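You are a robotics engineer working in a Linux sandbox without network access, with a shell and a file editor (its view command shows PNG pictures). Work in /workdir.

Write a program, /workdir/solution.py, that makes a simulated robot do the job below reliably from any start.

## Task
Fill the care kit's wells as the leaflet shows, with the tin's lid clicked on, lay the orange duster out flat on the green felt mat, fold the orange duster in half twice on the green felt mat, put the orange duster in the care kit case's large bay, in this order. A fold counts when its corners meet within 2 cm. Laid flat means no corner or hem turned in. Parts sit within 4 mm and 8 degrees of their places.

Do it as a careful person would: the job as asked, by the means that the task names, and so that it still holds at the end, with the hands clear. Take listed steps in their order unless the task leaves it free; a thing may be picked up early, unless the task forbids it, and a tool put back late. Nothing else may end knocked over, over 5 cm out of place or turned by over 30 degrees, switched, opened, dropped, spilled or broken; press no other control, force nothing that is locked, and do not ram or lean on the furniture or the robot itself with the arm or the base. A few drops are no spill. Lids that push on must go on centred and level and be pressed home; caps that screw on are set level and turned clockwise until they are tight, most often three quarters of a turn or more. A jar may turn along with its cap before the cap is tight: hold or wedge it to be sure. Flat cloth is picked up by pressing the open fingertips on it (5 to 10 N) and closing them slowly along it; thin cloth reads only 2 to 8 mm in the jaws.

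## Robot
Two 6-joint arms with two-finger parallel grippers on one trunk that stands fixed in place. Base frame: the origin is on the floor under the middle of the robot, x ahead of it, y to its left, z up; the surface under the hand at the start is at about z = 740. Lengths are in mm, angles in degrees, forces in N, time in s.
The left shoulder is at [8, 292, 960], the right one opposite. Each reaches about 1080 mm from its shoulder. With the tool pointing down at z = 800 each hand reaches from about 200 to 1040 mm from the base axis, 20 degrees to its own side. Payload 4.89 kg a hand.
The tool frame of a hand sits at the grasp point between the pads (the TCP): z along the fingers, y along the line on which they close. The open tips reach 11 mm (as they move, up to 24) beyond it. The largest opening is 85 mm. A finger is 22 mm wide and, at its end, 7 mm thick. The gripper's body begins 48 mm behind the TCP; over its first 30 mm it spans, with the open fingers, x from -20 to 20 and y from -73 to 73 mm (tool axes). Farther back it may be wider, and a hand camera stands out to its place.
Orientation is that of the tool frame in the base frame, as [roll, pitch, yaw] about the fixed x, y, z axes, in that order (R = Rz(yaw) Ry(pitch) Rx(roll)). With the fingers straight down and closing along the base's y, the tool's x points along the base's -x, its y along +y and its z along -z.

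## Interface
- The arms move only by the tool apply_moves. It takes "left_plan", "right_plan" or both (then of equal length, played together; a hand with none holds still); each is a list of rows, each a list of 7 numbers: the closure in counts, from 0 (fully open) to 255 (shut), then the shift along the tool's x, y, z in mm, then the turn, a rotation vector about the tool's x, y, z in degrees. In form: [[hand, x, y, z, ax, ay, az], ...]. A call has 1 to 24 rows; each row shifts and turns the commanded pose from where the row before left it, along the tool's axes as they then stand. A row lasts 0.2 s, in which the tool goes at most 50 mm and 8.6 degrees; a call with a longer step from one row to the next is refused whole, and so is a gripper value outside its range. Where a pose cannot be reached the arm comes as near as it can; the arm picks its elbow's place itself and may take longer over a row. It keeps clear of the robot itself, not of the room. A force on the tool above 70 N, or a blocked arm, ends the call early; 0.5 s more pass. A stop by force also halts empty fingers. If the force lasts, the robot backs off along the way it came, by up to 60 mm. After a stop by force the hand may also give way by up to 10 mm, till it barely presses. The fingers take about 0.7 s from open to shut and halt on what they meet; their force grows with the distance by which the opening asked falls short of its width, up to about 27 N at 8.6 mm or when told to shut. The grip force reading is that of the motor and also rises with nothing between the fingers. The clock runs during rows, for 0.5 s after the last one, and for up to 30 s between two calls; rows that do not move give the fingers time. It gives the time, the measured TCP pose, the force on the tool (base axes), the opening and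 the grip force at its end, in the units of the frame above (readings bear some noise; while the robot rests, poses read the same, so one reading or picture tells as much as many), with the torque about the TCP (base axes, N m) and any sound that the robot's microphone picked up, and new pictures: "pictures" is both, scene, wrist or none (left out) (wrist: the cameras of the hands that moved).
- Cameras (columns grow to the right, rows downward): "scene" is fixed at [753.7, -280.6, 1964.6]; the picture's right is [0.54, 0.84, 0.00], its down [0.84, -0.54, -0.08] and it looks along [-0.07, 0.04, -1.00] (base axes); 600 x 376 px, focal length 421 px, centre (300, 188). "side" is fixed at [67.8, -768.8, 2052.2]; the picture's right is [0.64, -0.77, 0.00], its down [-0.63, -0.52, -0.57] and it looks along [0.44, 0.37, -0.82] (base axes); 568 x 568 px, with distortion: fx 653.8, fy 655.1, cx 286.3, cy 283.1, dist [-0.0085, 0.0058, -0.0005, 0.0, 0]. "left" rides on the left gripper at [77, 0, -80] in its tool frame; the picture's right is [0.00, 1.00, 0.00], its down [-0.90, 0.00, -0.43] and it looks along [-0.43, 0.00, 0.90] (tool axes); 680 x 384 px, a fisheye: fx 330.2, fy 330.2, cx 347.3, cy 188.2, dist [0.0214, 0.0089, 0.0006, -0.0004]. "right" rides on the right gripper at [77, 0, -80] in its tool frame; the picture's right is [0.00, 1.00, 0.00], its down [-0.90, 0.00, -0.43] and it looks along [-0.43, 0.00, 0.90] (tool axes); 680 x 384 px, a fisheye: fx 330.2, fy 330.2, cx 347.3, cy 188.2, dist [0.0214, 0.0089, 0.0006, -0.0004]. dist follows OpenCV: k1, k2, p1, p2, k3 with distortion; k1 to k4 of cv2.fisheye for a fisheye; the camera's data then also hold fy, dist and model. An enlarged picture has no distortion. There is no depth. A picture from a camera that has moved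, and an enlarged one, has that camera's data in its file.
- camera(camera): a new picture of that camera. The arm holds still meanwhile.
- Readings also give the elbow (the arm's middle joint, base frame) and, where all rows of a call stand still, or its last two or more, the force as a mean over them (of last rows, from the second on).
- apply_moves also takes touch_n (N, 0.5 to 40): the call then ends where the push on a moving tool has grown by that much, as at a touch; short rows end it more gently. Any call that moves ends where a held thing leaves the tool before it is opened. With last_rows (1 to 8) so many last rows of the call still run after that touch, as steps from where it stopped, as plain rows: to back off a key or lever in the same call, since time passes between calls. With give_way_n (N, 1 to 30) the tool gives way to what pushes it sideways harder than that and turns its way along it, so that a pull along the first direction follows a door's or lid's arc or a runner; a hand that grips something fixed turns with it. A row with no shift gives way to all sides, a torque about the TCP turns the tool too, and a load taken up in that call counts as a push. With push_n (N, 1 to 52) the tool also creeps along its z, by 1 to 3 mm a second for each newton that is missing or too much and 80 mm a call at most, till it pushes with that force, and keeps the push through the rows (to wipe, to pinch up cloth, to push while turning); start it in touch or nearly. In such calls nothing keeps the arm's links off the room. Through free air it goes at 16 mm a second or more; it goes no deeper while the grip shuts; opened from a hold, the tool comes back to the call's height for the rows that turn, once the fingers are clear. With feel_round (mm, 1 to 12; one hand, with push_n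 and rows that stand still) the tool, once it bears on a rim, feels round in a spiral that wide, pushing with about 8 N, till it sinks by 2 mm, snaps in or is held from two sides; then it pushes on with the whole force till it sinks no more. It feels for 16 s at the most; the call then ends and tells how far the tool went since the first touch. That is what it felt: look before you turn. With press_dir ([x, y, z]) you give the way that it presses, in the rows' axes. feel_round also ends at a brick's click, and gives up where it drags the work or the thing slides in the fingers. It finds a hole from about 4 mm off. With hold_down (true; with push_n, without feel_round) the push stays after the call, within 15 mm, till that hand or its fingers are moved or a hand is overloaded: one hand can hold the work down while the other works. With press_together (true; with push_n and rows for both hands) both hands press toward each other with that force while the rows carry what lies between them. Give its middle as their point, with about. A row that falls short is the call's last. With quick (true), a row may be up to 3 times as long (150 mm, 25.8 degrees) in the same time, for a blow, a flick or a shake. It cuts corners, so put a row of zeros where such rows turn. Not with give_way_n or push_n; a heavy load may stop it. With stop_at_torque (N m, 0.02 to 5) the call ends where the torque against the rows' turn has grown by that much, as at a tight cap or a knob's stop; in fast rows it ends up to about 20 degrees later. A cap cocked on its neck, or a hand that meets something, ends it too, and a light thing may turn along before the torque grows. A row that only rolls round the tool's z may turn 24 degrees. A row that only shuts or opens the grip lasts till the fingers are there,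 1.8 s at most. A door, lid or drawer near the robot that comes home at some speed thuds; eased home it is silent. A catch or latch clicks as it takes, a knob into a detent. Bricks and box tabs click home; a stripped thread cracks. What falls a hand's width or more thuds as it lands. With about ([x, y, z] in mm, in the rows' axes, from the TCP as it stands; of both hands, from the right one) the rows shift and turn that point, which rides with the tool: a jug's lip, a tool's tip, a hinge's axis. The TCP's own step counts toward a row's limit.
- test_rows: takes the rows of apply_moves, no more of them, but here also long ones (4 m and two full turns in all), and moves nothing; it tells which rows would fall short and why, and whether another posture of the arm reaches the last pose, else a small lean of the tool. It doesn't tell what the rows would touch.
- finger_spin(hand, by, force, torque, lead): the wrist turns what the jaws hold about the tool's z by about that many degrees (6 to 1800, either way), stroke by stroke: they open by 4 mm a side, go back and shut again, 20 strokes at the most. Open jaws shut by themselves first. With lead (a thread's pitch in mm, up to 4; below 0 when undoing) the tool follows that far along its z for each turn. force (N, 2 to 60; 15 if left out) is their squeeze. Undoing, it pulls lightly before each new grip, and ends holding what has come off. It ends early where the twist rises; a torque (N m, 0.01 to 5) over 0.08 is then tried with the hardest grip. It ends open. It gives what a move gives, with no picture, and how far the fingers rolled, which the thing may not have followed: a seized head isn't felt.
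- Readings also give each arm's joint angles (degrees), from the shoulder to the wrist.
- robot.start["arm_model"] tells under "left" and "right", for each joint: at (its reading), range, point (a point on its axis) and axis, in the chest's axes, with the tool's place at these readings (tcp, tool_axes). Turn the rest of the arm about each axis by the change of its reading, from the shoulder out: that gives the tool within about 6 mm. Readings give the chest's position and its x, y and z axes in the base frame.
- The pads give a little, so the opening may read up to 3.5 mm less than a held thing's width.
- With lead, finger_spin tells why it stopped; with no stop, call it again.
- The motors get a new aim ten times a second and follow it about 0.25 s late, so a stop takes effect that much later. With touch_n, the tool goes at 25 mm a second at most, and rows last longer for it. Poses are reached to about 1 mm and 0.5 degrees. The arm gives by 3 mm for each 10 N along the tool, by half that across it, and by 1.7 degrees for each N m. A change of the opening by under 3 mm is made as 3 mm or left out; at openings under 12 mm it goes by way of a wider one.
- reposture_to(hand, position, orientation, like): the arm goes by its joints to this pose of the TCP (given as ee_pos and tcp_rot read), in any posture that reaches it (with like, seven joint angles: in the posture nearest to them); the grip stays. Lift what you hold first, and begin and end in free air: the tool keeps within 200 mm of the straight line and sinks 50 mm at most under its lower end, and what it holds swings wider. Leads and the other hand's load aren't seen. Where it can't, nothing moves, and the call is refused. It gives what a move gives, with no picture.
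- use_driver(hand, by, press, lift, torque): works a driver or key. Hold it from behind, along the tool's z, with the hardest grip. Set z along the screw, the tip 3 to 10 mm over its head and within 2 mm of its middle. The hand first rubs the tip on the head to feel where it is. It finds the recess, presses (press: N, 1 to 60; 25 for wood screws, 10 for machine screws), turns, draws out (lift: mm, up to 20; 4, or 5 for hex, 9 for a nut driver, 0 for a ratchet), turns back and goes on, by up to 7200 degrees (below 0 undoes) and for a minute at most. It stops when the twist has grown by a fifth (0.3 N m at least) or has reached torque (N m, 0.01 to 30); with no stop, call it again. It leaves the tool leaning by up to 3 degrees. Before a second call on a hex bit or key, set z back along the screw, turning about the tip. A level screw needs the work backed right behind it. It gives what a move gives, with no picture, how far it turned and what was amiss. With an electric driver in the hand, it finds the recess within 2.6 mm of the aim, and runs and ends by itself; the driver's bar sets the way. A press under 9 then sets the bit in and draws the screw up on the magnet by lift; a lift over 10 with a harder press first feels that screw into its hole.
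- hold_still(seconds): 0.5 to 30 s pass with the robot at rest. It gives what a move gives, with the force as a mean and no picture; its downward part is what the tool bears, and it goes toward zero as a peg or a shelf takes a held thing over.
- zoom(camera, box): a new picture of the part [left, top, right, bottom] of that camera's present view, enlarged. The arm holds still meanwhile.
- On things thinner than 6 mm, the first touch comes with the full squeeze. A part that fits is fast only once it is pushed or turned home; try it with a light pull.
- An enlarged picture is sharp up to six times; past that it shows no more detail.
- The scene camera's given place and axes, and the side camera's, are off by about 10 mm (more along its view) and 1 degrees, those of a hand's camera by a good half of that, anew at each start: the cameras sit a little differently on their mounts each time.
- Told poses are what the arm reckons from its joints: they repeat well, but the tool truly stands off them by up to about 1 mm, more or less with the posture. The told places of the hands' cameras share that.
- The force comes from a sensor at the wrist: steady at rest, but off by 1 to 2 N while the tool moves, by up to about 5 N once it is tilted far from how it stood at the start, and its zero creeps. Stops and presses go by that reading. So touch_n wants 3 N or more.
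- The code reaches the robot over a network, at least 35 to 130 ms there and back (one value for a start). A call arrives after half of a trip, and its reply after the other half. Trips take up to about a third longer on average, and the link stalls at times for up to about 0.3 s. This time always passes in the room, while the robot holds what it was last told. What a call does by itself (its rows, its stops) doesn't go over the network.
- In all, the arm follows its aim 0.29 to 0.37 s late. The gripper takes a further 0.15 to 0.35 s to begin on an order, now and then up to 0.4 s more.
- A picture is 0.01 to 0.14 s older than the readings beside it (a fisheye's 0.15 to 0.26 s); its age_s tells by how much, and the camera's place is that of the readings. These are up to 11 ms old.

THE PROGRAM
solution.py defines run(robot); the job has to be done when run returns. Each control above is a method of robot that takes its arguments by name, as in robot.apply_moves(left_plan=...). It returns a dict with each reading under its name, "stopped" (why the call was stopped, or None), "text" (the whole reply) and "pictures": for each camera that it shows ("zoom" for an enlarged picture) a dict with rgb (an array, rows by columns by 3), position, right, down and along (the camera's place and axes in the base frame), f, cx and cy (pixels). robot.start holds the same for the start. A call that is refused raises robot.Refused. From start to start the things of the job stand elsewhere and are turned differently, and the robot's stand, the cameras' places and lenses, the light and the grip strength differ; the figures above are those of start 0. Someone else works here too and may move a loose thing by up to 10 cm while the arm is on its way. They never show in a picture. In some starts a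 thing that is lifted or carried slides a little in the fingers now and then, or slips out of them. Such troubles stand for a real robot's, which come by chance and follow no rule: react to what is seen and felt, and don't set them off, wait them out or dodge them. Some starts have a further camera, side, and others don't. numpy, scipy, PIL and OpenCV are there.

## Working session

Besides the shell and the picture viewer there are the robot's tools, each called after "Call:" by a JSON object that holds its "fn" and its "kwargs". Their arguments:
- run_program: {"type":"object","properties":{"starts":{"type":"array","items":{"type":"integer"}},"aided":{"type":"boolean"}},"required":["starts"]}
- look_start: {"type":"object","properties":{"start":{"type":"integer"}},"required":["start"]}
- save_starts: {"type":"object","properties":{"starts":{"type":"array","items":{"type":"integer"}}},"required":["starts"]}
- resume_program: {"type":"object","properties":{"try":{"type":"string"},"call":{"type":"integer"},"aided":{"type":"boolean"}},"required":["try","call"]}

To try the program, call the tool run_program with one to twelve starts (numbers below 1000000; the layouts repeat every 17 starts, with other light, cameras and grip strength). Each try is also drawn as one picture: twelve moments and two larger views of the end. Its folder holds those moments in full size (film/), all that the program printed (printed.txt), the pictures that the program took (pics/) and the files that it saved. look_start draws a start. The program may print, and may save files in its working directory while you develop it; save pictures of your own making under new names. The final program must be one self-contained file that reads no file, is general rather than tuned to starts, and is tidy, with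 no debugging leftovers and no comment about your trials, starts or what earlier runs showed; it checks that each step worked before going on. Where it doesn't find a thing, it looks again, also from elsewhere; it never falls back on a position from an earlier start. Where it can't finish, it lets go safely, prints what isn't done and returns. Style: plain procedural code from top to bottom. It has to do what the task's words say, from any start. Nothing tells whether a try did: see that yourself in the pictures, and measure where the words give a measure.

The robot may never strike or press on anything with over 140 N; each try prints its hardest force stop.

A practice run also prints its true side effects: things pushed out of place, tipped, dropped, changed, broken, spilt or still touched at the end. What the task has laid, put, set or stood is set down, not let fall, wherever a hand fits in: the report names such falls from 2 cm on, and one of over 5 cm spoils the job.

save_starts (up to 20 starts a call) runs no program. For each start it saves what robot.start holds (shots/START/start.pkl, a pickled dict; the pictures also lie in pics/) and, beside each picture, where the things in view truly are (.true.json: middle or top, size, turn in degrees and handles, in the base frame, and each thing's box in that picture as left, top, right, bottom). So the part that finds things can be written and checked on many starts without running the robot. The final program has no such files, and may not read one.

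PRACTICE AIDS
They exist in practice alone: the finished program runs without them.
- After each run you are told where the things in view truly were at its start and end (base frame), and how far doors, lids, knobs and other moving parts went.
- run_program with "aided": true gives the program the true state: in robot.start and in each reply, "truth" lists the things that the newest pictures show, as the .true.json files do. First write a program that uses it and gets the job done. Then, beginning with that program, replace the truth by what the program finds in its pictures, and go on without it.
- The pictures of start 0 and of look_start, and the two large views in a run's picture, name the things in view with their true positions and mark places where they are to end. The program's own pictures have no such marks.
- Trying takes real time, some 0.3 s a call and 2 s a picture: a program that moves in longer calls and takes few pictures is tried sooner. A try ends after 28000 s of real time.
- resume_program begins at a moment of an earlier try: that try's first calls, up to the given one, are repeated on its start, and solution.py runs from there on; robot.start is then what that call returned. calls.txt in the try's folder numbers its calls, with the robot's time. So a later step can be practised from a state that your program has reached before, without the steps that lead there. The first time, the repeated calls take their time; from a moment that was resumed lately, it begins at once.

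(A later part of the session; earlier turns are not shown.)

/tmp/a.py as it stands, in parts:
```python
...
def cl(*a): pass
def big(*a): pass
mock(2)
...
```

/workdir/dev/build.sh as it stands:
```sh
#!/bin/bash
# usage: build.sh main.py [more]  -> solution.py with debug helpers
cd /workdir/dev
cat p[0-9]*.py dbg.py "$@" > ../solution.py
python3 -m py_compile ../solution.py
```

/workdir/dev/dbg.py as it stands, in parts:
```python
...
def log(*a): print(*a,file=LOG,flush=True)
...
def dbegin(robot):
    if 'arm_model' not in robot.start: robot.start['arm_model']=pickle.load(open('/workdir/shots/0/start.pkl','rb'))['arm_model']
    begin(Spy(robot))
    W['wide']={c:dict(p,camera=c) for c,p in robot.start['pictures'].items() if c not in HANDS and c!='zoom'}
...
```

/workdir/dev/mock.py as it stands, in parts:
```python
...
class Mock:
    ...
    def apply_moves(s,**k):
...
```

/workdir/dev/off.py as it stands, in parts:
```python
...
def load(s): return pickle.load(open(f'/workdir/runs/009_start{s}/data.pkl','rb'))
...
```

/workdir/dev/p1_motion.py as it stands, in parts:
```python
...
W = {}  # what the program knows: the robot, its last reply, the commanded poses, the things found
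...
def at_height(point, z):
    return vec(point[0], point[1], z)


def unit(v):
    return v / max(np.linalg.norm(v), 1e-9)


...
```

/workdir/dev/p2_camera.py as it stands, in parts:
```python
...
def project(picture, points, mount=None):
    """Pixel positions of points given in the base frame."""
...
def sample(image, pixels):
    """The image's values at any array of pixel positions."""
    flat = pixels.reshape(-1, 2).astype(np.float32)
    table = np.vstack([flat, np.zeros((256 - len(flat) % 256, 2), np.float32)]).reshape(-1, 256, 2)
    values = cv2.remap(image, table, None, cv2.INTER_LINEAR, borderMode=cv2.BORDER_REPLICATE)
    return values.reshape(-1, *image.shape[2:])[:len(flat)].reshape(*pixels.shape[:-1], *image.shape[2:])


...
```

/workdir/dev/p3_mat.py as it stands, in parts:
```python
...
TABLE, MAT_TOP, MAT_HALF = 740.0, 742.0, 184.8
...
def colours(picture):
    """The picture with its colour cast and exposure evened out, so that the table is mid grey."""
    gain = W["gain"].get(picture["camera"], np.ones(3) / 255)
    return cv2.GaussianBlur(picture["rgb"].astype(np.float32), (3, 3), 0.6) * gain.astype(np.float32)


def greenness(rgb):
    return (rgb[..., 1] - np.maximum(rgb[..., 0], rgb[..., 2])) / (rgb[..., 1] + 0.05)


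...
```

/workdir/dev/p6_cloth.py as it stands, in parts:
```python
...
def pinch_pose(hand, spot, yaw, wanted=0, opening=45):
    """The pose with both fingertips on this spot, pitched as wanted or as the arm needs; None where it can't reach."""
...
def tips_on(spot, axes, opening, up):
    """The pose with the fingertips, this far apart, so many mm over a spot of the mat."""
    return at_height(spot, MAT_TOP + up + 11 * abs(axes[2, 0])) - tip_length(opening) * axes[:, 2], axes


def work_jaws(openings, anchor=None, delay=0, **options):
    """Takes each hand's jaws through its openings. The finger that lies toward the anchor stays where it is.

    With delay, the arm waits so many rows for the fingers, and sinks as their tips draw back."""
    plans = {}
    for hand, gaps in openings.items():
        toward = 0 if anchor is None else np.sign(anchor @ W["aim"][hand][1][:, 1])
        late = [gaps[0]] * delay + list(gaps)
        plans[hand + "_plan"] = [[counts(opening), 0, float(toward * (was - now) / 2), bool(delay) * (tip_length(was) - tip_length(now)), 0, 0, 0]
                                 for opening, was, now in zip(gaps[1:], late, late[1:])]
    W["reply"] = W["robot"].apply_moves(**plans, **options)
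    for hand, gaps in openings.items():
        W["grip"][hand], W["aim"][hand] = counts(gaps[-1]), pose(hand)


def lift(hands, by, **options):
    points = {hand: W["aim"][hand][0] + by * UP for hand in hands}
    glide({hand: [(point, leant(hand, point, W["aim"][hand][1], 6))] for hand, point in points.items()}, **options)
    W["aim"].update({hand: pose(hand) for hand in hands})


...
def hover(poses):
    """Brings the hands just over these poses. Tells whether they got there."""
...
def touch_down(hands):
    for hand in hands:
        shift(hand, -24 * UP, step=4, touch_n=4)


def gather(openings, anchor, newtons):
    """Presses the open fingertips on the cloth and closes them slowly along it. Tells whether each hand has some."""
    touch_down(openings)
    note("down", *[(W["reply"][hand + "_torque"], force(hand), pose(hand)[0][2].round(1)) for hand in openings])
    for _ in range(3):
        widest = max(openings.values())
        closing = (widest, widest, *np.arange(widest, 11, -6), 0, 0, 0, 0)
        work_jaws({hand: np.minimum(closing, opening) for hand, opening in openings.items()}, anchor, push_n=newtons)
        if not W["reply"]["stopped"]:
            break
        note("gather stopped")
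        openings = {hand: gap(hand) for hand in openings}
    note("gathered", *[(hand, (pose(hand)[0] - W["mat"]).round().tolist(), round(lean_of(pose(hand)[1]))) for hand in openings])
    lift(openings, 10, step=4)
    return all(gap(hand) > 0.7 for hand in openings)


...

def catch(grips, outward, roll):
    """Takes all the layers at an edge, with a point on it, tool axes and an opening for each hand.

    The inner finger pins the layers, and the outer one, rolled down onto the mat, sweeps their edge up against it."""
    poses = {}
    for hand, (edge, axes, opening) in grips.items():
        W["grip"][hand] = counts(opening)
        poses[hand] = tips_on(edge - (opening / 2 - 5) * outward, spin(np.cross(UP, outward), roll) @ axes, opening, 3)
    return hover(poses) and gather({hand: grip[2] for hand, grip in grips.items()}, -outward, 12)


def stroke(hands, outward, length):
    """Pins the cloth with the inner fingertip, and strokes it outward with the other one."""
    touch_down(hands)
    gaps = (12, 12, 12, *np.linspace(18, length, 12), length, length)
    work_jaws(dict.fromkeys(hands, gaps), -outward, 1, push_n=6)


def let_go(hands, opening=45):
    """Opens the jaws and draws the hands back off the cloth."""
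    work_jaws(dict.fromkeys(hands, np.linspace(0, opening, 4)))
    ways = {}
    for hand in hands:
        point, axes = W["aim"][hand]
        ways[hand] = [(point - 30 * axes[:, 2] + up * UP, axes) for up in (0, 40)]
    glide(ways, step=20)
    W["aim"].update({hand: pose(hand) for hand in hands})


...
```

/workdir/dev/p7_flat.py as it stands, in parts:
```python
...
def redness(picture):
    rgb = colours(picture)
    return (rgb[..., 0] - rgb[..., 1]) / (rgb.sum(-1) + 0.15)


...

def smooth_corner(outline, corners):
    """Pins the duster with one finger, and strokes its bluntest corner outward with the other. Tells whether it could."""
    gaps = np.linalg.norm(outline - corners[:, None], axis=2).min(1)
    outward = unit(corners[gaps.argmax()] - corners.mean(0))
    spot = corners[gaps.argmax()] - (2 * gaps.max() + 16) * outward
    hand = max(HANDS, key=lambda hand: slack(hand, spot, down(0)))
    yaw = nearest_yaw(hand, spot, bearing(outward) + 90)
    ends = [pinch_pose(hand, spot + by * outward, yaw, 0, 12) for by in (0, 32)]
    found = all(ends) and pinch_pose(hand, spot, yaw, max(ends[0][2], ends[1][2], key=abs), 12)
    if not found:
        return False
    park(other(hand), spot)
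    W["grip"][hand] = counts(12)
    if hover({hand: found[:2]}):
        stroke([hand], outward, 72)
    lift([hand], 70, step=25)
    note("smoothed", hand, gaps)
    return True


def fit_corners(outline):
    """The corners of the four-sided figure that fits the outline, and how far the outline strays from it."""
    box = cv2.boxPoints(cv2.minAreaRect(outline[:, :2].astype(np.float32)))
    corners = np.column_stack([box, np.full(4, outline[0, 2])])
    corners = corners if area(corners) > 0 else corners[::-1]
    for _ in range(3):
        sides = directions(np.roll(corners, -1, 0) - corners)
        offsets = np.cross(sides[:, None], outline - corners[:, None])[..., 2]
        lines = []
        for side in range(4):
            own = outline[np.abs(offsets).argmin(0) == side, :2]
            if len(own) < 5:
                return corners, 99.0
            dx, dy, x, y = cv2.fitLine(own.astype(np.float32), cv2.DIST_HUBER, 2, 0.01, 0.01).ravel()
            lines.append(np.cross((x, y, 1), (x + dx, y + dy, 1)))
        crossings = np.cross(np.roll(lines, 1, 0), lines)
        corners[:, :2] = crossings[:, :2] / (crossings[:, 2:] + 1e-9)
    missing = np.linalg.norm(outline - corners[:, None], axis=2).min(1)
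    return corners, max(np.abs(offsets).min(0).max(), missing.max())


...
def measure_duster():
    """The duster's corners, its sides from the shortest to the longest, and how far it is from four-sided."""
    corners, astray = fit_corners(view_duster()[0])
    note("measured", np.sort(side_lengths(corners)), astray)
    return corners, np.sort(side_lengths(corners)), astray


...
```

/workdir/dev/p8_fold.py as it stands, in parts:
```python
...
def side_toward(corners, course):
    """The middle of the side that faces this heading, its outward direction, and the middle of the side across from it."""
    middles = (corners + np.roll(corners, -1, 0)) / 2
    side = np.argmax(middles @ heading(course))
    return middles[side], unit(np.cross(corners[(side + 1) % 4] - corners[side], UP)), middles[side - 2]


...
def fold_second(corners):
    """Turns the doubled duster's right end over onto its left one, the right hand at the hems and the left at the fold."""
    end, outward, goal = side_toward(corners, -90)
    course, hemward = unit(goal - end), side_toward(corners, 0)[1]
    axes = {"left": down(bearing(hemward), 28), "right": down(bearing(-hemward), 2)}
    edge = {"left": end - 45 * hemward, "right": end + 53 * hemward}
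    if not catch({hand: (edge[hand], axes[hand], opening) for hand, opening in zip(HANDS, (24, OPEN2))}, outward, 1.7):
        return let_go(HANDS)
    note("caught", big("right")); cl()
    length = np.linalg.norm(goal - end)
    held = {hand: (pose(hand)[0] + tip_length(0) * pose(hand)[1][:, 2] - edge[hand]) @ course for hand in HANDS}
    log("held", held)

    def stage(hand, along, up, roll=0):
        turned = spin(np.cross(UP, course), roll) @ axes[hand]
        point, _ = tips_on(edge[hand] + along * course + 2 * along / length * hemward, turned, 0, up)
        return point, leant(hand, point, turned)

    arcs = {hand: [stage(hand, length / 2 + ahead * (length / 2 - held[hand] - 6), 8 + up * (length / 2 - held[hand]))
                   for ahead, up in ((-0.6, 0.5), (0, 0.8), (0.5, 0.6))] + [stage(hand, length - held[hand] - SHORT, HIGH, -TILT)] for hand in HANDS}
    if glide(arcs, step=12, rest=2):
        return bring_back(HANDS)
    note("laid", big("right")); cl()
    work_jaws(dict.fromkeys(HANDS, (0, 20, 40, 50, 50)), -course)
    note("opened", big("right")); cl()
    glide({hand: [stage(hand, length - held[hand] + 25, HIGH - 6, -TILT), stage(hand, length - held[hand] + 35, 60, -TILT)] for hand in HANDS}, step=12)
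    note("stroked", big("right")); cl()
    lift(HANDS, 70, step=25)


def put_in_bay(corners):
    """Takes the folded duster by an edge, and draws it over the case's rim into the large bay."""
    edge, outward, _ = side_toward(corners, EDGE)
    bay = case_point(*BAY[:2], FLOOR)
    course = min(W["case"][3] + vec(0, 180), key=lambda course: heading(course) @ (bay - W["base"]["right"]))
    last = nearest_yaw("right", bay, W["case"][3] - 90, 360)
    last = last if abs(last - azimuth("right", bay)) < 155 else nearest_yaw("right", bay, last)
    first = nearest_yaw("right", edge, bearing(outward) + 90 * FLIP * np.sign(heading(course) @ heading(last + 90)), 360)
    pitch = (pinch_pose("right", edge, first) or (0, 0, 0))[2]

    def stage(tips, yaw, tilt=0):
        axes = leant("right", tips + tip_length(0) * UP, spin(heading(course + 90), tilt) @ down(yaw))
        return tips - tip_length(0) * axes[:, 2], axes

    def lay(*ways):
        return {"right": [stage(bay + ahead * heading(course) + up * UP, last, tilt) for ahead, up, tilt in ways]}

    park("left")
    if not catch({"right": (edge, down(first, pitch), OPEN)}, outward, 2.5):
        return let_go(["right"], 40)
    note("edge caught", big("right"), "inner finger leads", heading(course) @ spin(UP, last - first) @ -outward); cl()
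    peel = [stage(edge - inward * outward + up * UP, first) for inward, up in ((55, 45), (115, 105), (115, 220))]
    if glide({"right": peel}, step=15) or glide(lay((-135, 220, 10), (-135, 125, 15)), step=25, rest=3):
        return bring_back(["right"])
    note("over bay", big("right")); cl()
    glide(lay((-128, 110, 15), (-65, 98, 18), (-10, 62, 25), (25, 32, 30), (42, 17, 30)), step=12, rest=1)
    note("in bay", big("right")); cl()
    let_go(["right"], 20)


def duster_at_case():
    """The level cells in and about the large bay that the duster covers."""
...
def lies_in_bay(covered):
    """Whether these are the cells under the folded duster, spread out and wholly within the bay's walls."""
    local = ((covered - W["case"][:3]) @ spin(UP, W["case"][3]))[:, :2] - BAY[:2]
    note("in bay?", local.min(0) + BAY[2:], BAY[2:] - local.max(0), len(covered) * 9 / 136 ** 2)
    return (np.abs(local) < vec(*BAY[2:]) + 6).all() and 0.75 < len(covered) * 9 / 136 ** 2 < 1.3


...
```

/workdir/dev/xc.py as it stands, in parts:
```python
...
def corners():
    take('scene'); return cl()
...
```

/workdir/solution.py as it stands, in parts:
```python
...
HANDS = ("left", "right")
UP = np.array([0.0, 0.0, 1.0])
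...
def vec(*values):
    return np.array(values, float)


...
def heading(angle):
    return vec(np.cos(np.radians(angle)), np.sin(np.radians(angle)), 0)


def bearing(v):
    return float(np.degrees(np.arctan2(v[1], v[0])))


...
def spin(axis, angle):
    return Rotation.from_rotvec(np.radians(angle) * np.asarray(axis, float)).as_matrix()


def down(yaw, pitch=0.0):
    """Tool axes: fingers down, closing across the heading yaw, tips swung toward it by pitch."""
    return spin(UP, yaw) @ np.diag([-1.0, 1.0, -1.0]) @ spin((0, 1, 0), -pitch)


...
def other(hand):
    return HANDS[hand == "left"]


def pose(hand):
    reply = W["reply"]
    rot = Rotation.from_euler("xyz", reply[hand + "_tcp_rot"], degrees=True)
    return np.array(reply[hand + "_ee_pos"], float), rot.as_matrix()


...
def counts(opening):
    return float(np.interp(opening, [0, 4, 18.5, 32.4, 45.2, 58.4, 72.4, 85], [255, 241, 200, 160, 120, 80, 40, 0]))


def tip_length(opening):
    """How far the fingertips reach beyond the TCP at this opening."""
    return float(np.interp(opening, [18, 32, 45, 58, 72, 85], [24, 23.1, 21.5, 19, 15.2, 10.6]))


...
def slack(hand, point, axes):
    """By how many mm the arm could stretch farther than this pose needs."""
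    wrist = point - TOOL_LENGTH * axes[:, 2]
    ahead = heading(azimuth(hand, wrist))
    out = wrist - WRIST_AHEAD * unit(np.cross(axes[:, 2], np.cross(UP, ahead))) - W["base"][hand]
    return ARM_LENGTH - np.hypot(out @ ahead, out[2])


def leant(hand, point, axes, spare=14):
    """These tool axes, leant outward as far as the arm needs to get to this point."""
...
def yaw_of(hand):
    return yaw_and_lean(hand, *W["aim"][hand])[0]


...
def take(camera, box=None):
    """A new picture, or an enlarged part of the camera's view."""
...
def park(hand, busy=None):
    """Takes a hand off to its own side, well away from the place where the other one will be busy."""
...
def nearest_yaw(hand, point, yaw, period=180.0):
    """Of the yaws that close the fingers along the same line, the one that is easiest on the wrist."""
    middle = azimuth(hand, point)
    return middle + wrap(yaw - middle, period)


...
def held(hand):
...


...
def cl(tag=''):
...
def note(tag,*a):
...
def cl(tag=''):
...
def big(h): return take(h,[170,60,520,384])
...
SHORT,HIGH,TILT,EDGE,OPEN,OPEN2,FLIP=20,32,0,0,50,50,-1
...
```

View /workdir/pics/a.png

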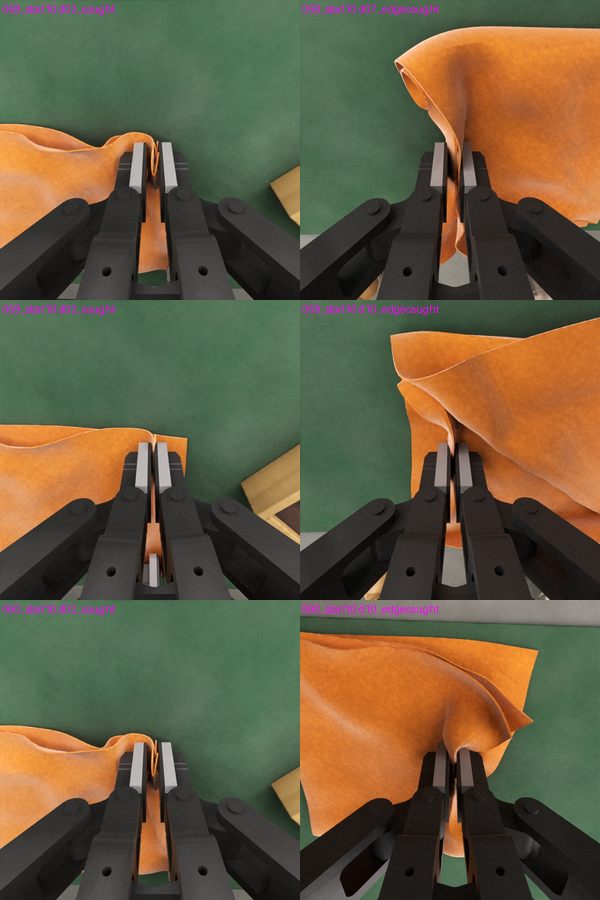

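```bash
cd /workdir; grep -h -E "caught|down" runs/05[6789]*/log.txt runs/060*/log.txt | grep -B1 caught | grep -v '^--' | cut -c1-230 | tail -44
```

```text
[1077/288 #146] down ([-0.03, -0.01, -0.03], array([-0.2,  0.1,  1.2]), np.float64(765.4)) | stopped in row 6 (right hand): the force on the to | gap 85.2 39.6
[1118/293 #149] edge caught inner finger leads -1.0 |  | gap 85.2 2.3
[860/235 #120] down ([-0.02, 0.0, 0.01], array([-0.4,  0.2,  2. ]), np.float64(769.5)) ([0.01, -0.02, 0.02], array([0.2, 0. , 0.5]), np.float64(764.1)) | stopped in row 6 (right hand): the force on the to | gap 23.6 50.4
[893/239 #123] caught |  | gap 1.6 2.9
[1090/282 #148] down ([0.08, 0.05, 0.03], array([ 0. , -0.7,  1. ]), np.float64(765.7)) | stopped in row 6 (right hand): the force on the to | gap 85.1 39.2
[1128/286 #151] edge caught inner finger leads 1.0 |  | gap 85.1 8.5
[937/264 #129] down ([0.19, 0.04, 0.11], array([-0.4, -1.3,  1.7]), np.float64(768.4)) ([0.1, 0.0, 0.0], array([ 0.1, -0.7,  1.9]), np.float64(763.7)) | stopped in row 6 (right hand): the force on the to | gap 23.6 50.5
[979/269 #132] caught |  | gap 1.9 2.5
[1152/314 #156] down ([-0.01, -0.06, -0.01], array([-0.3,  0. ,  1.6]), np.float64(765.7)) | stopped in row 6 (right hand): the force on the to | gap 85.2 40.0
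[1188/319 #159] edge caught inner finger leads -1.0 |  | gap 85.2 2.8
[1035/302 #156] down ([0.07, 0.22, 0.03], array([ 2. , -0.5,  0.1]), np.float64(768.9)) ([-0.03, 0.01, 0.02], array([0. , 0.2, 1. ]), np.float64(764.1)) | stopped in row 6 (right hand): the force on the to | gap 23.6 50.4
[1068/306 #159] caught |  | gap 1.2 2.9
[1291/348 #182] down ([-0.13, 0.01, 0.01], array([-0.1,  0.8,  1.3]), np.float64(765.8)) | stopped in row 6 (right hand): the force on the to | gap 84.8 40.0
[1320/352 #185] edge caught inner finger leads -1.0 |  | gap 84.8 2.9
[1133/307 #148] down ([0.06, -0.07, 0.0], array([-0.4, -0.5, -0.5]), np.float64(769.0)) ([0.06, -0.09, 0.02], array([-0.8, -0.3,  2.1]), np.float64(763.7)) | stopped in row 6 (right hand): the force on the to | gap 23.2 50.5
[1169/311 #151] caught |  | gap 1.1 2.3
[1459/356 #176] down ([0.09, -0.06, 0.03], array([-0.8, -0.8,  1.5]), np.float64(765.0)) | stopped in row 6 (right hand): the force on the to | gap 85.1 40.3
[1483/360 #179] edge caught inner finger leads 1.0 |  | gap 85.1 9.9
[1207/289 #141] down ([0.01, 0.06, 0.01], array([ 0.3, -0.2,  0.4]), np.float64(768.4)) ([0.1, 0.09, 0.01], array([ 0.9, -0.6,  0.7]), np.float64(764.5)) | stopped in row 6 (right hand): the force on the to | gap 23.9 50.4
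[1260/295 #144] caught |  | gap 1.6 2.3
[1438/335 #167] down ([0.04, 0.01, 0.01], array([-0.1, -0.3,  1.4]), np.float64(766.3)) | stopped in row 6 (right hand): the force on the to | gap 85.1 39.6
[1457/339 #170] edge caught inner finger leads -1.0 |  | gap 85.1 4.3
[1458/383 #187] down ([0.08, 0.01, 0.02], array([-0.3, -0.5,  1.3]), np.float64(768.8)) ([0.02, 0.01, 0.0], array([0.5, 0. , 1.2]), np.float64(764.1)) | stopped in row 6 (right hand): the force on the to | gap 23.6 50.4
[1485/387 #190] caught |  | gap 1.6 2.3
[1632/430 #216] down ([0.08, 0.04, 0.03], array([ 0. , -1.1,  2.4]), np.float64(765.8)) | stopped in row 6 (right hand): the force on the to | gap 85.1 39.6
[1663/434 #219] edge caught inner finger leads 1.0 |  | gap 85.1 2.9
[911/278 #137] down ([-0.16, -0.11, -0.09], array([-0.9,  1.4,  0. ]), np.float64(768.1)) ([-0.06, -0.08, 0.01], array([-0.7,  0. ,  2.7]), np.float64(764.3)) | stopped in row 6 (right hand): the force on the to | gap 23.5 50.4
[950/284 #140] caught |  | gap 1.5 9.2
[1206/330 #166] down ([0.03, -0.05, 0.02], array([-0.4, -0.5,  3.2]), np.float64(765.9)) | stopped in row 6 (right hand): the force on the to | gap 85.1 39.2
[1253/334 #169] edge caught inner finger leads -1.0 |  | gap 85.1 2.4
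[124/260 #19] down ([-0.01, -0.09, 0.01], array([-1. ,  0.1,  1.6]), np.float64(765.9)) | stopped in row 6 (right hand): the force on the to | gap 84.7 43.9
[154/264 #22] edge caught inner finger leads 1.0 |  | gap 84.7 3.1
[923/265 #8] down ([0.17, 0.09, 0.09], array([ 0.2, -0.7,  1.4]), np.float64(768.8)) ([0.06, 0.02, 0.0], array([ 0.2, -0.5,  1.6]), np.float64(764.1)) | stopped in row 6 (right hand): the force on the to | gap 23.9 49.9
[949/270 #11] caught |  | gap 1.6 6.8
[1021/299 #26] down ([0.02, 0.0, 0.0], array([-0.2, -0.1,  1.4]), np.float64(765.1)) | stopped in row 6 (right hand): the force on the to | gap 85.2 44.0
[1049/303 #29] edge caught inner finger leads 1.0 |  | gap 85.2 5.9
[37/265 #8] down ([0.21, 0.12, 0.12], array([ 0.4, -1.2,  1.6]), np.float64(768.8)) ([0.04, 0.04, 0.02], array([ 0.1, -0.1,  1.5]), np.float64(766.8)) | stopped in row 6 (right hand): the force on the to | gap 23.9 30.1
[63/269 #11] caught |  | gap 3.7 1.9
[211/329 #38] down ([0.09, -0.02, 0.0], array([-0.6, -0.5,  2.1]), np.float64(765.9)) | stopped in row 6 (right hand): the force on the to | gap 85.2 34.1
[242/333 #41] edge caught inner finger leads 1.0 |  | gap 85.2 2.8
[39/265 #8] down ([0.19, 0.12, 0.11], array([ 0.4, -1.1,  1.8]), np.float64(768.8)) ([-0.01, -0.04, -0.01], array([0.1, 0.1, 1.3]), np.float64(764.1)) | stopped in row 6 (right hand): the force on the to | gap 23.9 49.9
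[73/270 #11] caught |  | gap 1.6 6.8
[394/342 #47] down ([0.07, 0.02, -0.01], array([ 0.2, -0.4,  1.3]), np.float64(763.8)) | stopped in row 6 (right hand): the force on the to | gap 85.2 50.5
[433/347 #50] edge caught inner finger leads -1.0 |  | gap 85.2 3.7
```

```bash
cd /workdir; cat dev/off.py; cat > /tmp/k.py <<'E'
exec(open('/workdir/dev/off.py').read())
import glob
for f in sorted(glob.glob('/workdir/runs/05[6-9]*/keep*.pkl')+glob.glob('/workdir/runs/060*/keep*.pkl')):
    tag,_,p,w,_,ps=pickle.load(open(f,'rb'))
    if 'caught' not in tag: continue
    W.update({k:v for k,v in w.items() if v is not None})
    pt,ax=ps; tip=at_height(pt+24*ax[:,2],MAT_TOP+1)
    out=[]
    for s in (1,-1):
        x,y=np.meshgrid(np.arange(2,17,2.),np.arange(13,31,2.))
        cells=tip+x[...,None]*unit(ax[:,0]*(1,1,0))+s*y[...,None]*unit(ax[:,1]*(1,1,0))
        px=project(p,cells); rgb=sample(colours(p),px)
        red=sample(redness(p),px)
        out.append((round((red>0.06).mean(),2),round((greenness(rgb)>0.1).mean(),2)))
    print(f.split('/')[3],tag,out)
E
python3 /tmp/k.py
```

```text
import sys,pickle,glob,json,time
for f in sorted(glob.glob('/workdir/dev/p[0-9]*.py')): exec(open(f).read())
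from PIL import Image
np.set_printoptions(suppress=True,linewidth=200,precision=2)
W['mount']={}; W['gain']={}
STARTS=[17,2,3,4,5,8,9,11,12,13,14,24]
def load(s): return pickle.load(open(f'/workdir/runs/009_start{s}/data.pkl','rb'))
def loadcal(s):
    W.update(pickle.load(open(f'/workdir/dev/cal{s}.pkl','rb'))); return load(s)
def montage(ims,cols,out,scale=1):
    ims=[i if i.dtype==np.uint8 else np.clip(i*255,0,255).astype(np.uint8) for i in ims]
    h=max(i.shape[0] for i in ims); w=max(i.shape[1] for i in ims)
    rows=-(-len(ims)//cols); M=np.zeros((rows*h,cols*w,3),np.uint8)
    for k,i in enumerate(ims):
        if i.ndim==2: i=np.dstack([i]*3)
        M[k//cols*h:k//cols*h+i.shape[0],k%cols*w:k%cols*w+i.shape[1]]=i
    if scale!=1: M=cv2.resize(M,None,fx=scale,fy=scale,interpolation=cv2.INTER_AREA if scale<1 else cv2.INTER_CUBIC)
    Image.fromarray(M).save('/workdir/pics/'+out)
def truths(s):
    T={}
    for f in glob.glob(f'/workdir/shots/{s}/pics/*.true.json'):
        j=json.load(open(f))
        for t in (j if isinstance(j,list) else j.get('things',j)): T[t['name']]=t
    return T
W['base']={'left':vec(60,420,960),'right':vec(60,-420,960)}
FULL=dict(tin='beeswax tin',lid='beeswax tin lid',brush='buffing brush',slicker='edge slicker',eraser='suede eraser',dauber='wool dauber',dye='leather dye bottle',oil='leather oil bottle')
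def tpose(T,n):
    t=T[FULL[n]]; return vec(*t['centre'][:2],t['foot_top_z'][0]), t['yaw']+(90 if n=='eraser' else 0)
056_start0 caught [(np.float64(0.0), np.float64(1.0)), (np.float64(0.62), np.float64(0.32))]
056_start0 edge caught [(np.float64(0.0), np.float64(1.0)), (np.float64(1.0), np.float64(0.0))]
056_start1 caught [(np.float64(0.0), np.float64(1.0)), (np.float64(0.47), np.float64(0.5))]
056_start1 edge caught [(np.float64(1.0), np.float64(0.0)), (np.float64(0.18), np.float64(0.76))]
056_start10 caught [(np.float64(0.0), np.float64(1.0)), (np.float64(0.57), np.float64(0.39))]
056_start10 edge caught [(np.float64(0.68), np.float64(0.28)), (np.float64(1.0), np.float64(0.0))]
056_start15 caught [(np.float64(0.0), np.float64(1.0)), (np.float64(0.83), np.float64(0.15))]
056_start15 edge caught [(np.float64(0.0), np.float64(0.99)), (np.float64(1.0), np.float64(0.0))]
056_start16 caught [(np.float64(0.0), np.float64(1.0)), (np.float64(0.5), np.float64(0.43))]
056_start16 edge caught [(np.float64(1.0), np.float64(0.0)), (np.float64(0.0), np.float64(1.0))]
056_start19 caught [(np.float64(0.0), np.float64(1.0)), (np.float64(0.88), np.float64(0.12))]
056_start19 edge caught [(np.float64(0.0), np.float64(0.97)), (np.float64(1.0), np.float64(0.0))]
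056_start6 caught [(np.float64(0.0), np.float64(1.0)), (np.float64(0.75), np.float64(0.25))]
056_start6 edge caught [(np.float64(1.0), np.float64(0.0)), (np.float64(0.0), np.float64(1.0))]
056_start7 caught [(np.float64(0.0), np.float64(0.99)), (np.float64(0.99), np.float64(0.0))]
056_start7 edge caught [(np.float64(1.0), np.float64(0.0)), (np.float64(0.33), np.float64(0.61))]
057_start27 edge caught [(np.float64(1.0), np.float64(0.0)), (np.float64(0.0), np.float64(1.0))]
058_start10 caught [(np.float64(0.0), np.float64(1.0)), (np.float64(0.54), np.float64(0.43))]
058_start10 edge caught [(np.float64(1.0), np.float64(0.0)), (np.float64(0.0), np.float64(1.0))]
059_start10 caught [(np.float64(0.22), np.float64(0.74)), (np.float64(0.88), np.float64(0.04))]
059_start10 edge caught [(np.float64(1.0), np.float64(0.0)), (np.float64(0.67), np.float64(0.33))]
060_start10 caught [(np.float64(0.0), np.float64(1.0)), (np.float64(0.51), np.float64(0.43))]
060_start10 edge caught [(np.float64(1.0), np.float64(0.0)), (np.float64(1.0), np.float64(0.0))]
```

```bash
cd /workdir; python3 - <<'E'
import re,ast,glob,numpy as np
for d in sorted(glob.glob('runs/056*')+glob.glob('runs/04[5-9]*')+glob.glob('runs/05[0-5]*')):
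    try: L=open(d+'/log.txt').read().splitlines()
    except: continue
    for i,l in enumerate(L):
        if 'measured' in l:
            s=[float(x) for x in re.search(r'\[([ \d.]+)\] ',l[l.index('measured'):]).group(1).split()]
            if s[3]>250 and s[0]<160:
                c=np.array(ast.literal_eval(re.search(r'\[\[.*\]\]',L[i-1]).group(0)),float)
                o=[]
                for side in (c[c[:,1]>42],c[c[:,1]<=42]):
                    if len(side)==2:
                        side=side[np.argsort(side[:,2])]; o.append(((side[1]-side[0]).tolist(), side[0].tolist()))
                print(d[5:],l[l.index('measured'):].split('|')[0],o)
E
sed -n 1,80p dev/p5_kit.py
```

```text
045_start2 measured [133.3 135.7 273.6 274.8] 3.74  [([0.0, 1.0, 1.0], [-44.0, 182.0, 1.0]), ([-3.0, 0.0, 6.0], [49.0, -73.0, 1.0])]
046_start2 measured [133.2 135.7 273.7 275.3] 4.0  [([0.0, 1.0, 1.0], [-44.0, 182.0, 1.0]), ([-3.0, 0.0, 6.0], [49.0, -73.0, 1.0])]
047_start10 measured [130.6 141.2 275.6 285.8] 12.25  [([-13.0, 14.0, 5.0], [35.0, 105.0, 1.0]), ([-8.0, -2.0, 10.0], [-36.0, -124.0, 34.0])]
047_start15 measured [130.9 139.3 272.3 282.9] 18.97  [([-1.0, -9.0, 0.0], [36.0, 103.0, 1.0]), ([6.0, 13.0, 5.0], [-55.0, -161.0, 1.0])]
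047_start16 measured [135.5 136.1 273.3 279.3] 8.04  [([3.0, -6.0, 0.0], [34.0, 112.0, 1.0]), ([5.0, 4.0, 3.0], [-38.0, -158.0, 4.0])]
047_start3 measured [134.9 142.3 271.1 289.1] 5.85  [([-27.0, 5.0, 0.0], [36.0, 106.0, 1.0]), ([4.0, 8.0, 4.0], [-48.0, -147.0, 37.0])]
047_start5 measured [136.5 137.3 274.5 279.6] 5.82  [([-1.0, -4.0, 1.0], [36.0, 109.0, 1.0]), ([1.0, 6.0, 0.0], [-35.0, -161.0, 1.0])]
047_start5 measured [130.7 134.1 241.5 276. ] 13.72  [([-4.0, -5.0, 1.0], [23.0, 110.0, 1.0]), ([3.0, 6.0, 0.0], [-51.0, -153.0, 1.0])]
047_start6 measured [136.9 137.8 276.4 277.1] 3.82  [([-5.0, -3.0, 14.0], [36.0, 110.0, 1.0]), ([0.0, 4.0, 0.0], [-33.0, -159.0, 1.0])]
048_start0 measured [136.9 137.4 274.8 276.9] 3.79  [([2.0, 1.0, 2.0], [6.0, 154.0, 1.0]), ([-2.0, -5.0, 1.0], [-39.0, -113.0, 1.0])]
048_start10 measured [137.3 137.6 274.3 278. ] 5.58  [([-1.0, 2.0, 5.0], [6.0, 153.0, 2.0]), ([1.0, 0.0, 1.0], [-41.0, -115.0, 3.0])]
048_start10 measured [109.  118.1 242.3 251.1] 65.32  [([-32.0, 59.0, 4.0], [55.0, 103.0, 1.0]), ([8.0, 5.0, 4.0], [-17.0, -41.0, 2.0])]
048_start13 measured [128.7 150.2 272.6 277.9] 13.72  [([-26.0, 15.0, 1.0], [18.0, 150.0, 1.0]), ([-2.0, -2.0, 10.0], [-39.0, -108.0, 2.0])]
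048_start15 measured [136.9 137.6 276.  277.1] 5.6  [([-1.0, -1.0, 1.0], [7.0, 155.0, 1.0]), ([-9.0, 0.0, 9.0], [-41.0, -113.0, 7.0])]
048_start16 measured [137.3 137.6 274.1 275.7] 4.54  [([-6.0, -3.0, 4.0], [8.0, 156.0, 1.0]), ([-1.0, -2.0, 4.0], [-42.0, -111.0, 1.0])]
048_start22 measured [131.6 140.  274.1 277.5] 4.95  [([-2.0, -2.0, 15.0], [-2.0, 160.0, 1.0]), ([-2.0, -4.0, 5.0], [-39.0, -110.0, 1.0])]
048_start27 measured [135.5 137.2 274.8 276.3] 3.33  [([3.0, -1.0, 1.0], [5.0, 154.0, 1.0]), ([0.0, 4.0, 0.0], [-40.0, -118.0, 3.0])]
048_start3 measured [137.5 138.  274.7 282.5] 6.18  [([0.0, 6.0, 2.0], [7.0, 151.0, 2.0]), ([5.0, 8.0, 8.0], [-45.0, -120.0, 1.0])]
048_start33 measured [133.8 139.6 278.  281.8] 6.05  [([2.0, -5.0, 11.0], [-1.0, 161.0, 1.0]), ([-3.0, -5.0, 2.0], [-38.0, -109.0, 1.0])]
048_start5 measured [129.4 136.  272.1 277.6] 7.91  [([-5.0, -1.0, 14.0], [6.0, 154.0, 1.0]), ([4.0, 5.0, 1.0], [-44.0, -117.0, 1.0])]
048_start6 measured [135.5 137.5 269.3 282.6] 5.66  [([1.0, 8.0, 2.0], [5.0, 154.0, 7.0]), ([3.0, 4.0, 4.0], [-41.0, -115.0, 1.0])]
049_start27 measured [134.1 136.2 274.1 275.1] 4.36  [([3.0, -1.0, 1.0], [5.0, 154.0, 1.0]), ([0.0, 4.0, 0.0], [-40.0, -118.0, 3.0])]
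050_start27 measured [135.1 136.9 274.6 275.7] 4.31  [([3.0, -1.0, 1.0], [5.0, 154.0, 1.0]), ([0.0, 4.0, 0.0], [-40.0, -118.0, 3.0])]
051_start27 measured [135.2 136.8 274.6 275.6] 4.29  [([3.0, -1.0, 1.0], [5.0, 154.0, 1.0]), ([0.0, 4.0, 0.0], [-40.0, -118.0, 3.0])]
052_start27 measured [135.4 137.2 274.5 276.2] 3.61  [([3.0, -1.0, 1.0], [5.0, 154.0, 1.0]), ([0.0, 4.0, 0.0], [-40.0, -118.0, 3.0])]
053_start27 measured [135.1 137.  274.3 275.9] 3.92  [([3.0, -1.0, 1.0], [5.0, 154.0, 1.0]), ([0.0, 4.0, 0.0], [-40.0, -118.0, 3.0])]
056_start0 measured [132.8 138.3 275.6 279.8] 10.95  [([3.0, 7.0, 0.0], [-17.0, 172.0, 1.0]), ([-13.0, -5.0, 0.0], [-17.0, -96.0, 1.0])]
056_start1 measured [135.1 139.  273.  280.1] 7.87  [([1.0, -8.0, 0.0], [69.0, 180.0, 1.0]), ([2.0, 8.0, 13.0], [65.0, -99.0, 1.0])]
056_start10 measured [137.3 138.7 274.7 278.7] 4.81  [([0.0, -7.0, 1.0], [-13.0, 182.0, 1.0]), ([0.0, -5.0, 4.0], [-15.0, -92.0, 1.0])]
056_start15 measured [134.6 137.7 275.4 277.5] 5.23  [([0.0, -2.0, 0.0], [-15.0, 180.0, 1.0]), ([1.0, 2.0, 1.0], [-15.0, -96.0, 3.0])]
056_start16 measured [136.3 139.5 274.3 274.9] 4.29  [([2.0, 0.0, 6.0], [-16.0, 180.0, 1.0]), ([1.0, 0.0, 6.0], [-15.0, -94.0, 1.0])]
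056_start19 measured [136.5 137.6 276.  278.9] 3.89  [([0.0, 5.0, 3.0], [-15.0, 173.0, 1.0]), ([-8.0, 7.0, 17.0], [-15.0, -99.0, 1.0])]
056_start6 measured [137.6 138.2 272.8 279.5] 5.74  [([0.0, 2.0, 1.0], [-15.0, 180.0, 3.0]), ([-6.0, 7.0, 9.0], [-15.0, -95.0, 3.0])]
056_start7 measured [135.2 137.6 271.9 277.9] 5.79  [([-1.0, 0.0, 2.0], [-13.0, 178.0, 1.0]), ([12.0, -4.0, 2.0], [-26.0, -90.0, 12.0])]


# ---------------------------------------------------------------- getting to know the table

SIDE = {"left": 1, "right": -1}
CRUISE = 900.0


def beside_mat(ahead, left, z):
    return at_height(W["mat"] + (ahead, left, 0), z)


def look(hand, point, yaw=0.0, pitch=0.0):
    go(hand, point, yaw, pitch, rest=1)
    return take(hand)


def rise(hand, z=CRUISE):
    point = W["aim"][hand][0]
    if point[2] < z - 1:
        go(hand, at_height(point, z))


def park(hand, busy=None):
    """Takes a hand off to its own side, well away from the place where the other one will be busy."""
    aside = 420 if busy is None else max(420, SIDE[hand] * (busy - W["mat"])[1] + 330)
    point = vec(min(W["mat"][0] - 130, 640), W["mat"][1] + SIDE[hand] * aside, 960)
    if np.linalg.norm(point - W["aim"][hand][0]) > 10:
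        rise(hand)
        go(hand, point, 0)


def calibrate(hand):
    """Looks at the mat from four sides and fits the hand camera's mount to it."""
    for attempt in range(3):
        back = 40 * attempt
        pictures = [look(hand, beside_mat(ahead - back, SIDE[hand] * aside, z), SIDE[hand] * yaw)
                    for ahead, aside, z, yaw in ((-70, 20, 1060, 0), (-60, 110, 960, 80), (-110, 120, 900, 0),
                                                 (-60, 110, 960, -80))]
        balance(hand, pictures)
        if fit_outlines([("mat", picture) for picture in pictures], (36, 14, 5, 3), remount=True) > 0.35:
            return pictures
    raise Unfinished(f"the {hand} camera doesn't make out the mat's edges")


def find_mat(robot):
    pictures = [dict(picture, camera=camera, gap=85) for camera, picture in robot.start["pictures"].items()]
    for left in (300, 0, -300, None):
        middle = search_mat(pictures)
        if middle is not None:
            W["mat"], W["mat place"] = middle, vec(*middle, 0)
            return
        if left is not None:
            glide({hand: [(vec(560, left + SIDE[hand] * 250, 1100), down(0))] for hand in HANDS}, rest=1)
            pictures = [take(camera) for camera in ("scene", *HANDS)]
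    raise Unfinished("the green mat isn't found")


def case_point(x, y, z):
    return placed(W["case"], (x, y, z))


def nearest_yaw(hand, point, yaw, period=180.0):
    """Of the yaws that close the fingers along the same line, the one that is easiest on the wrist."""
    middle = azimuth(hand, point)
    return middle + wrap(yaw - middle, period)


def fit_case(picture, holding=None):
    """Fits the case's place to a picture of the right hand. Tells whether the fit is good."""
    before = W["case"]
    parts = seated_parts() + ([(holding, *in_hand("right"))] if holding else [])
    share = fit_outlines([("case", behind(picture, parts))], (14, 6, 3, 2))
    note("case", share, W["case"] - before)
    return share > 0.42


def find_case(holding=None):
    """Searches the table to the right of the mat for the case, and fits its place closely."""
    pictures = []
```

```bash
cd /workdir; mkdir -p dev/old/v60; cp dev/p[0-9]*.py dev/old/v60/
python3 - <<'E'
import re
p='dev/p6_cloth.py'; s=open(p).read()
a=s.index('def work_jaws'); b=s.index('def lift(')
s=s[:a]+'''def straddle(stack, opening):
    """The roll at which one fingertip stands on cloth so many mm thick and the other one beside it."""
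    return np.degrees(stack / (max(opening, 12) + 7))


def work_jaws(openings, anchor=None, delay=0, stack=0.0, **options):
    """Takes each hand's jaws through its openings. The finger that lies toward the anchor stays where it is.

    With delay, the arm waits so many rows for the fingers, and sinks as their tips draw back.
    With stack, the anchored finger stands on cloth that thick, and the hand rolls to keep the other one on the mat."""
    plans = {}
    for hand, gaps in openings.items():
        toward = 0 if anchor is None else np.sign(anchor @ W["aim"][hand][1][:, 1])
        late, rows = [gaps[0]] * delay + list(gaps), []
        for opening, was, now in zip(gaps[1:], late, late[1:]):
            roll = toward * (straddle(stack, was) - straddle(stack, now))
            rows.append([counts(opening), 0, float(toward * (was - now) / 2 + np.radians(roll) * tip_length(now)),
                         bool(delay) * (tip_length(was) - tip_length(now)), float(roll), 0, 0])
        plans[hand + "_plan"] = rows
    W["reply"] = W["robot"].apply_moves(**plans, **options)
    for hand, gaps in openings.items():
        W["grip"][hand], W["aim"][hand] = counts(gaps[-1]), pose(hand)


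'''+s[b:]
s=s.replace('def gather(openings, anchor, newtons):','def gather(openings, anchor, newtons, stack=0.0):')
s=s.replace('in openings.items()}, anchor, push_n=newtons)','in openings.items()}, anchor, stack=stack, push_n=newtons)')
a=s.index('def catch('); b=s.index('def let_go(')
s=s[:a]+'''def stroke(hands, outward, length, stack=0.0):
    """Pins the cloth with the inner fingertip, and strokes it outward with the other one."""
    touch_down(hands)
    gaps = (12, 12, 12, *np.linspace(18, length, 12), length, length)
    work_jaws(dict.fromkeys(hands, gaps), -outward, 1, stack, push_n=6)
    lift(hands, 60, step=20)


def layer_left(outward):
    """Whether cloth still lies on the mat where the right hand's outer finger has swept."""
    picture, (point, axes) = take("right"), pose("right")
    ahead, aside = np.meshgrid(np.arange(2, 17, 2), np.arange(13, 31, 2))
    cells = at_height(point + tip_length(0) * axes[:, 2], MAT_TOP) + ahead[..., None] * axes[:, 0] + aside[..., None] * outward
    cells[..., 2] = MAT_TOP + 1
    share = np.mean(sample(redness(picture), project(picture, cells)) > 0.06)
    note("caught", big("right"), share, np.degrees(np.arcsin(axes[2, 1]))); cl()
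    return share > 0.1


def catch(grips, outward, layers):
    """Takes all the layers at an edge, with a point on it, tool axes and an opening for each hand.

    The inner finger pins the layers, and the outer one, rolled down onto the mat, sweeps their edge up against it."""
    for stack in 0.85 * layers + vec(0, 1, 2):
        poses = {}
        for hand, (edge, axes, opening) in grips.items():
            W["grip"][hand] = counts(opening)
            rolled = spin(np.cross(UP, outward), straddle(stack, opening)) @ axes
            poses[hand] = tips_on(edge - (opening / 2 - 5) * outward, rolled, opening, 3)
        if not hover(poses):
            return False
        if gather({hand: grip[2] for hand, grip in grips.items()}, -outward, 12, stack) and not layer_left(outward):
            return True
        stroke(grips, outward, 55, stack)
    return False


'''+s[b:]
open(p,'w').write(s)

p='dev/p7_flat.py'; s=open(p).read()
a=s.index('def smooth_corner('); b=s.index('def fit_corners(')
s=s[:a]+'''def smooth(hand, spot, outward, roll=0.0):
    """Irons the cloth with a fingertip from this spot outward. Tells whether the hand can reach there."""
    yaw = nearest_yaw(hand, spot, bearing(outward) + 90) if not roll else yaw_of(hand)
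    ends = [pinch_pose(hand, spot + by * outward, yaw, 0, 12) for by in (0, 32)]
    found = all(ends) and pinch_pose(hand, spot, yaw, max(ends[0][2], ends[1][2], key=abs), 12)
    if found:
        park(other(hand), spot)
        W["grip"][hand] = counts(12)
        if hover({hand: tips_on(spot, spin(np.cross(UP, outward), roll) @ found[1], 12, 3)}):
            stroke([hand], outward, 72)
    return bool(found)


def smooth_corner(outline, corners):
    """Strokes the duster's bluntest corner open. Tells whether a hand can reach it."""
    gaps = np.linalg.norm(outline - corners[:, None], axis=2).min(1)
    outward = unit(corners[gaps.argmax()] - corners.mean(0))
    spot = corners[gaps.argmax()] - (2 * gaps.max() + 16) * outward
    note("smoothing", gaps)
    return smooth(max(HANDS, key=lambda hand: slack(hand, spot, down(0))), spot, outward)


'''+s[b:]
open(p,'w').write(s)

p='dev/p8_fold.py'; s=open(p).read()
s=s.replace('''OPEN2))}, outward, 1.7):
        return let_go(HANDS)
    note("caught", big("right")); cl()
''','''OPEN2))}, outward, 2):
        return let_go(HANDS)
''')
s=s.replace('''    def stage(hand, along, up, roll=0):
        turned = spin(np.cross(UP, course), roll) @ axes[hand]
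        point, _ = tips_on(edge[hand] + along * course + 2 * along / length * hemward, turned, 0, up)
        return point, leant(hand, point, turned)
''','''    def stage(hand, along, up):
        point, _ = tips_on(edge[hand] + along * course + 2 * along / length * hemward, axes[hand], 0, up)
        return point, leant(hand, point, axes[hand])
''')
s=s.replace('length - held[hand] - SHORT, HIGH, -TILT)','length - held[hand] - 20, 32)')
s=s.replace('''[stage(hand, length - held[hand] + 25, HIGH - 6, -TILT), stage(hand, length - held[hand] + 35, 60, -TILT)] for hand in HANDS}, step=12)
    note("stroked", big("right")); cl()
    lift(HANDS, 70, step=25)
''','''[stage(hand, length - held[hand] + ahead, up) for ahead, up in ((25, 26), (35, 60), (35, 110))] for hand in HANDS},
          step=14)
    note("released", big("right")); cl()
    smooth("right", goal + 53 * hemward - 72 * course, course, 0.3)
    note("stroked", big("right")); cl()
''')
s=s.replace('side_toward(corners, EDGE)','side_toward(corners, 0)')
s=s.replace('bearing(outward) + 90 * FLIP * np.sign','bearing(outward) + 90 * np.sign')
s=s.replace('''OPEN)}, outward, 2.5):
        return let_go(["right"], 40)
    note("edge caught", big("right"), "inner finger leads", heading(course) @ spin(UP, last - first) @ -outward); cl()
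''','''OPEN)}, outward, 4):
        return let_go(["right"], 40)
    note("inner finger leads", heading(course) @ spin(UP, last - first) @ -outward)
''')
open(p,'w').write(s)
E
grep -n "FLIP\|EDGE" runs/058_start10/solution.py | head; grep -n "first = \|last = " runs/058_start10/solution.py | tail -4
```

```text
1761:    edge, outward, _ = side_toward(corners, EDGE)
1948:SHORT,HIGH,TILT,EDGE,OPEN=20,32,0,0,44
1502:        first, last = indices[:, 0], indices[:, -1]
1764:    last = nearest_yaw("right", bay, W["case"][3] - 90, 360)
1765:    last = last if abs(last - azimuth("right", bay)) < 155 else nearest_yaw("right", bay, last)
1766:    first = nearest_yaw("right", edge, bearing(outward) + 90)
```

```bash
cd /workdir; python3 - <<'E'
p='dev/p7_flat.py'; s=open(p).read()
s=s.replace('def smooth(hand, spot, outward, roll=0.0):','def smooth(hand, spot, outward):')
s=s.replace(' if not roll else yaw_of(hand)','').replace('spin(np.cross(UP, outward), roll) @ found[1]','spin(np.cross(UP, outward), 0.3) @ found[1]')
open(p,'w').write(s)
p='dev/p8_fold.py'; s=open(p).read()
s=s.replace('72 * course, course, 0.3)','72 * course, course)')
open(p,'w').write(s)
E
cat > dev/e2.py <<'E'
ROUNDS=10; TRIES=1; BACKS=0
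OPEN,OPEN2=44,36
SRC='/workdir/runs/056_start10'
def run(robot):
    dbegin(robot); log('wall',time.strftime('%X'))
    try:
        W.update(pickle.load(open(SRC+'/W00.pkl','rb'))); W['in the way']=np.zeros((0,3)); W['missed']=[]
        corners,sides,astray=measure_duster()
        fold_second(corners)
        corners,sides,astray=measure_duster()
        put_in_bay(corners)
        covered=duster_at_case(); log(len(covered) and lies_in_bay(covered))
    except Unfinished as e: log('UNFINISHED',e)
    except Exception:
        import traceback; log(traceback.format_exc())
    log('wall',time.strftime('%X'))
E
sed -i 's/^ROUNDS=3; TRIES=1;.*/ROUNDS=3; TRIES=1; OPEN,OPEN2=44,36/' /tmp/a.py; sed -i 's/^def big(\*a): pass/def big(*a): pass\ndef layer_left(o): return False/' /tmp/a.py
timeout 500 python3 /tmp/a.py 2>&1 | tail -70 | cut -c1-150; bash dev/build.sh e2.py
```

```text
020_start0 [ 719.9 -180.7  742. ] 0.29 -0.64
REACH left [-29. -51.  13.] 2
REACH left [-27. -58.  13.] -5
REACH left [-27. -58.  13.] -5
REACH left [-27. -58.  13.] -5
REACH left [-27. -58.  13.] -5
REACH left [-27. -58.  16.] 0
smooth True smooth True smooth True smooth True fold1
fold2
bay
020_start1 [520.2  20.1 742. ] 0.37 -0.1
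smooth True smooth True smooth True smooth True fold1
fold2
bay
020_start10 [ 769.6 -129.5  742. ] 0.42 0.21
smooth True smooth True smooth True smooth True fold1
fold2
bay
020_start13 [869.5 -28.9 742. ] 0.56 0.73
smooth True smooth True smooth True smooth True fold1
fold2
REACH right [-30. 146.  58.] 3
REACH right [-30. 151.  58.] 0
REACH right [-30. 151.  58.] 0
bay
020_start15 [669.9 -79.4 742. ] 0.36 -0.41
smooth True smooth True smooth True smooth True fold1
fold2
bay
020_start2 [ 720.4 -129.8  742. ] 0.37 -0.37
smooth True smooth True smooth True smooth True fold1
fold2
bay
020_start3 [ 720.4 -230.   742. ] 0.35 0.45
smooth True smooth True smooth True smooth True fold1
fold2
bay
020_start4 [ 870.3 -178.8  742. ] 0.26 -0.78
smooth False smooth True smooth True smooth True fold1
fold2
bay
020_start5 [769.3 -81.  742. ] 0.3 -0.72
smooth True smooth True smooth True smooth True fold1
fold2
bay
020_start6 [671.5 -31.6 742. ] 0.34 0.05
smooth True smooth True smooth True smooth True fold1
fold2
bay
020_start7 [819.9 -80.3 742. ] 0.47 -0.06
smooth True smooth True smooth True smooth True fold1
fold2
bay
020_start9 [ 770.1 -179.5  742. ] 0.46 0.44
smooth True smooth True smooth True smooth True fold1
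fold2
bay
```

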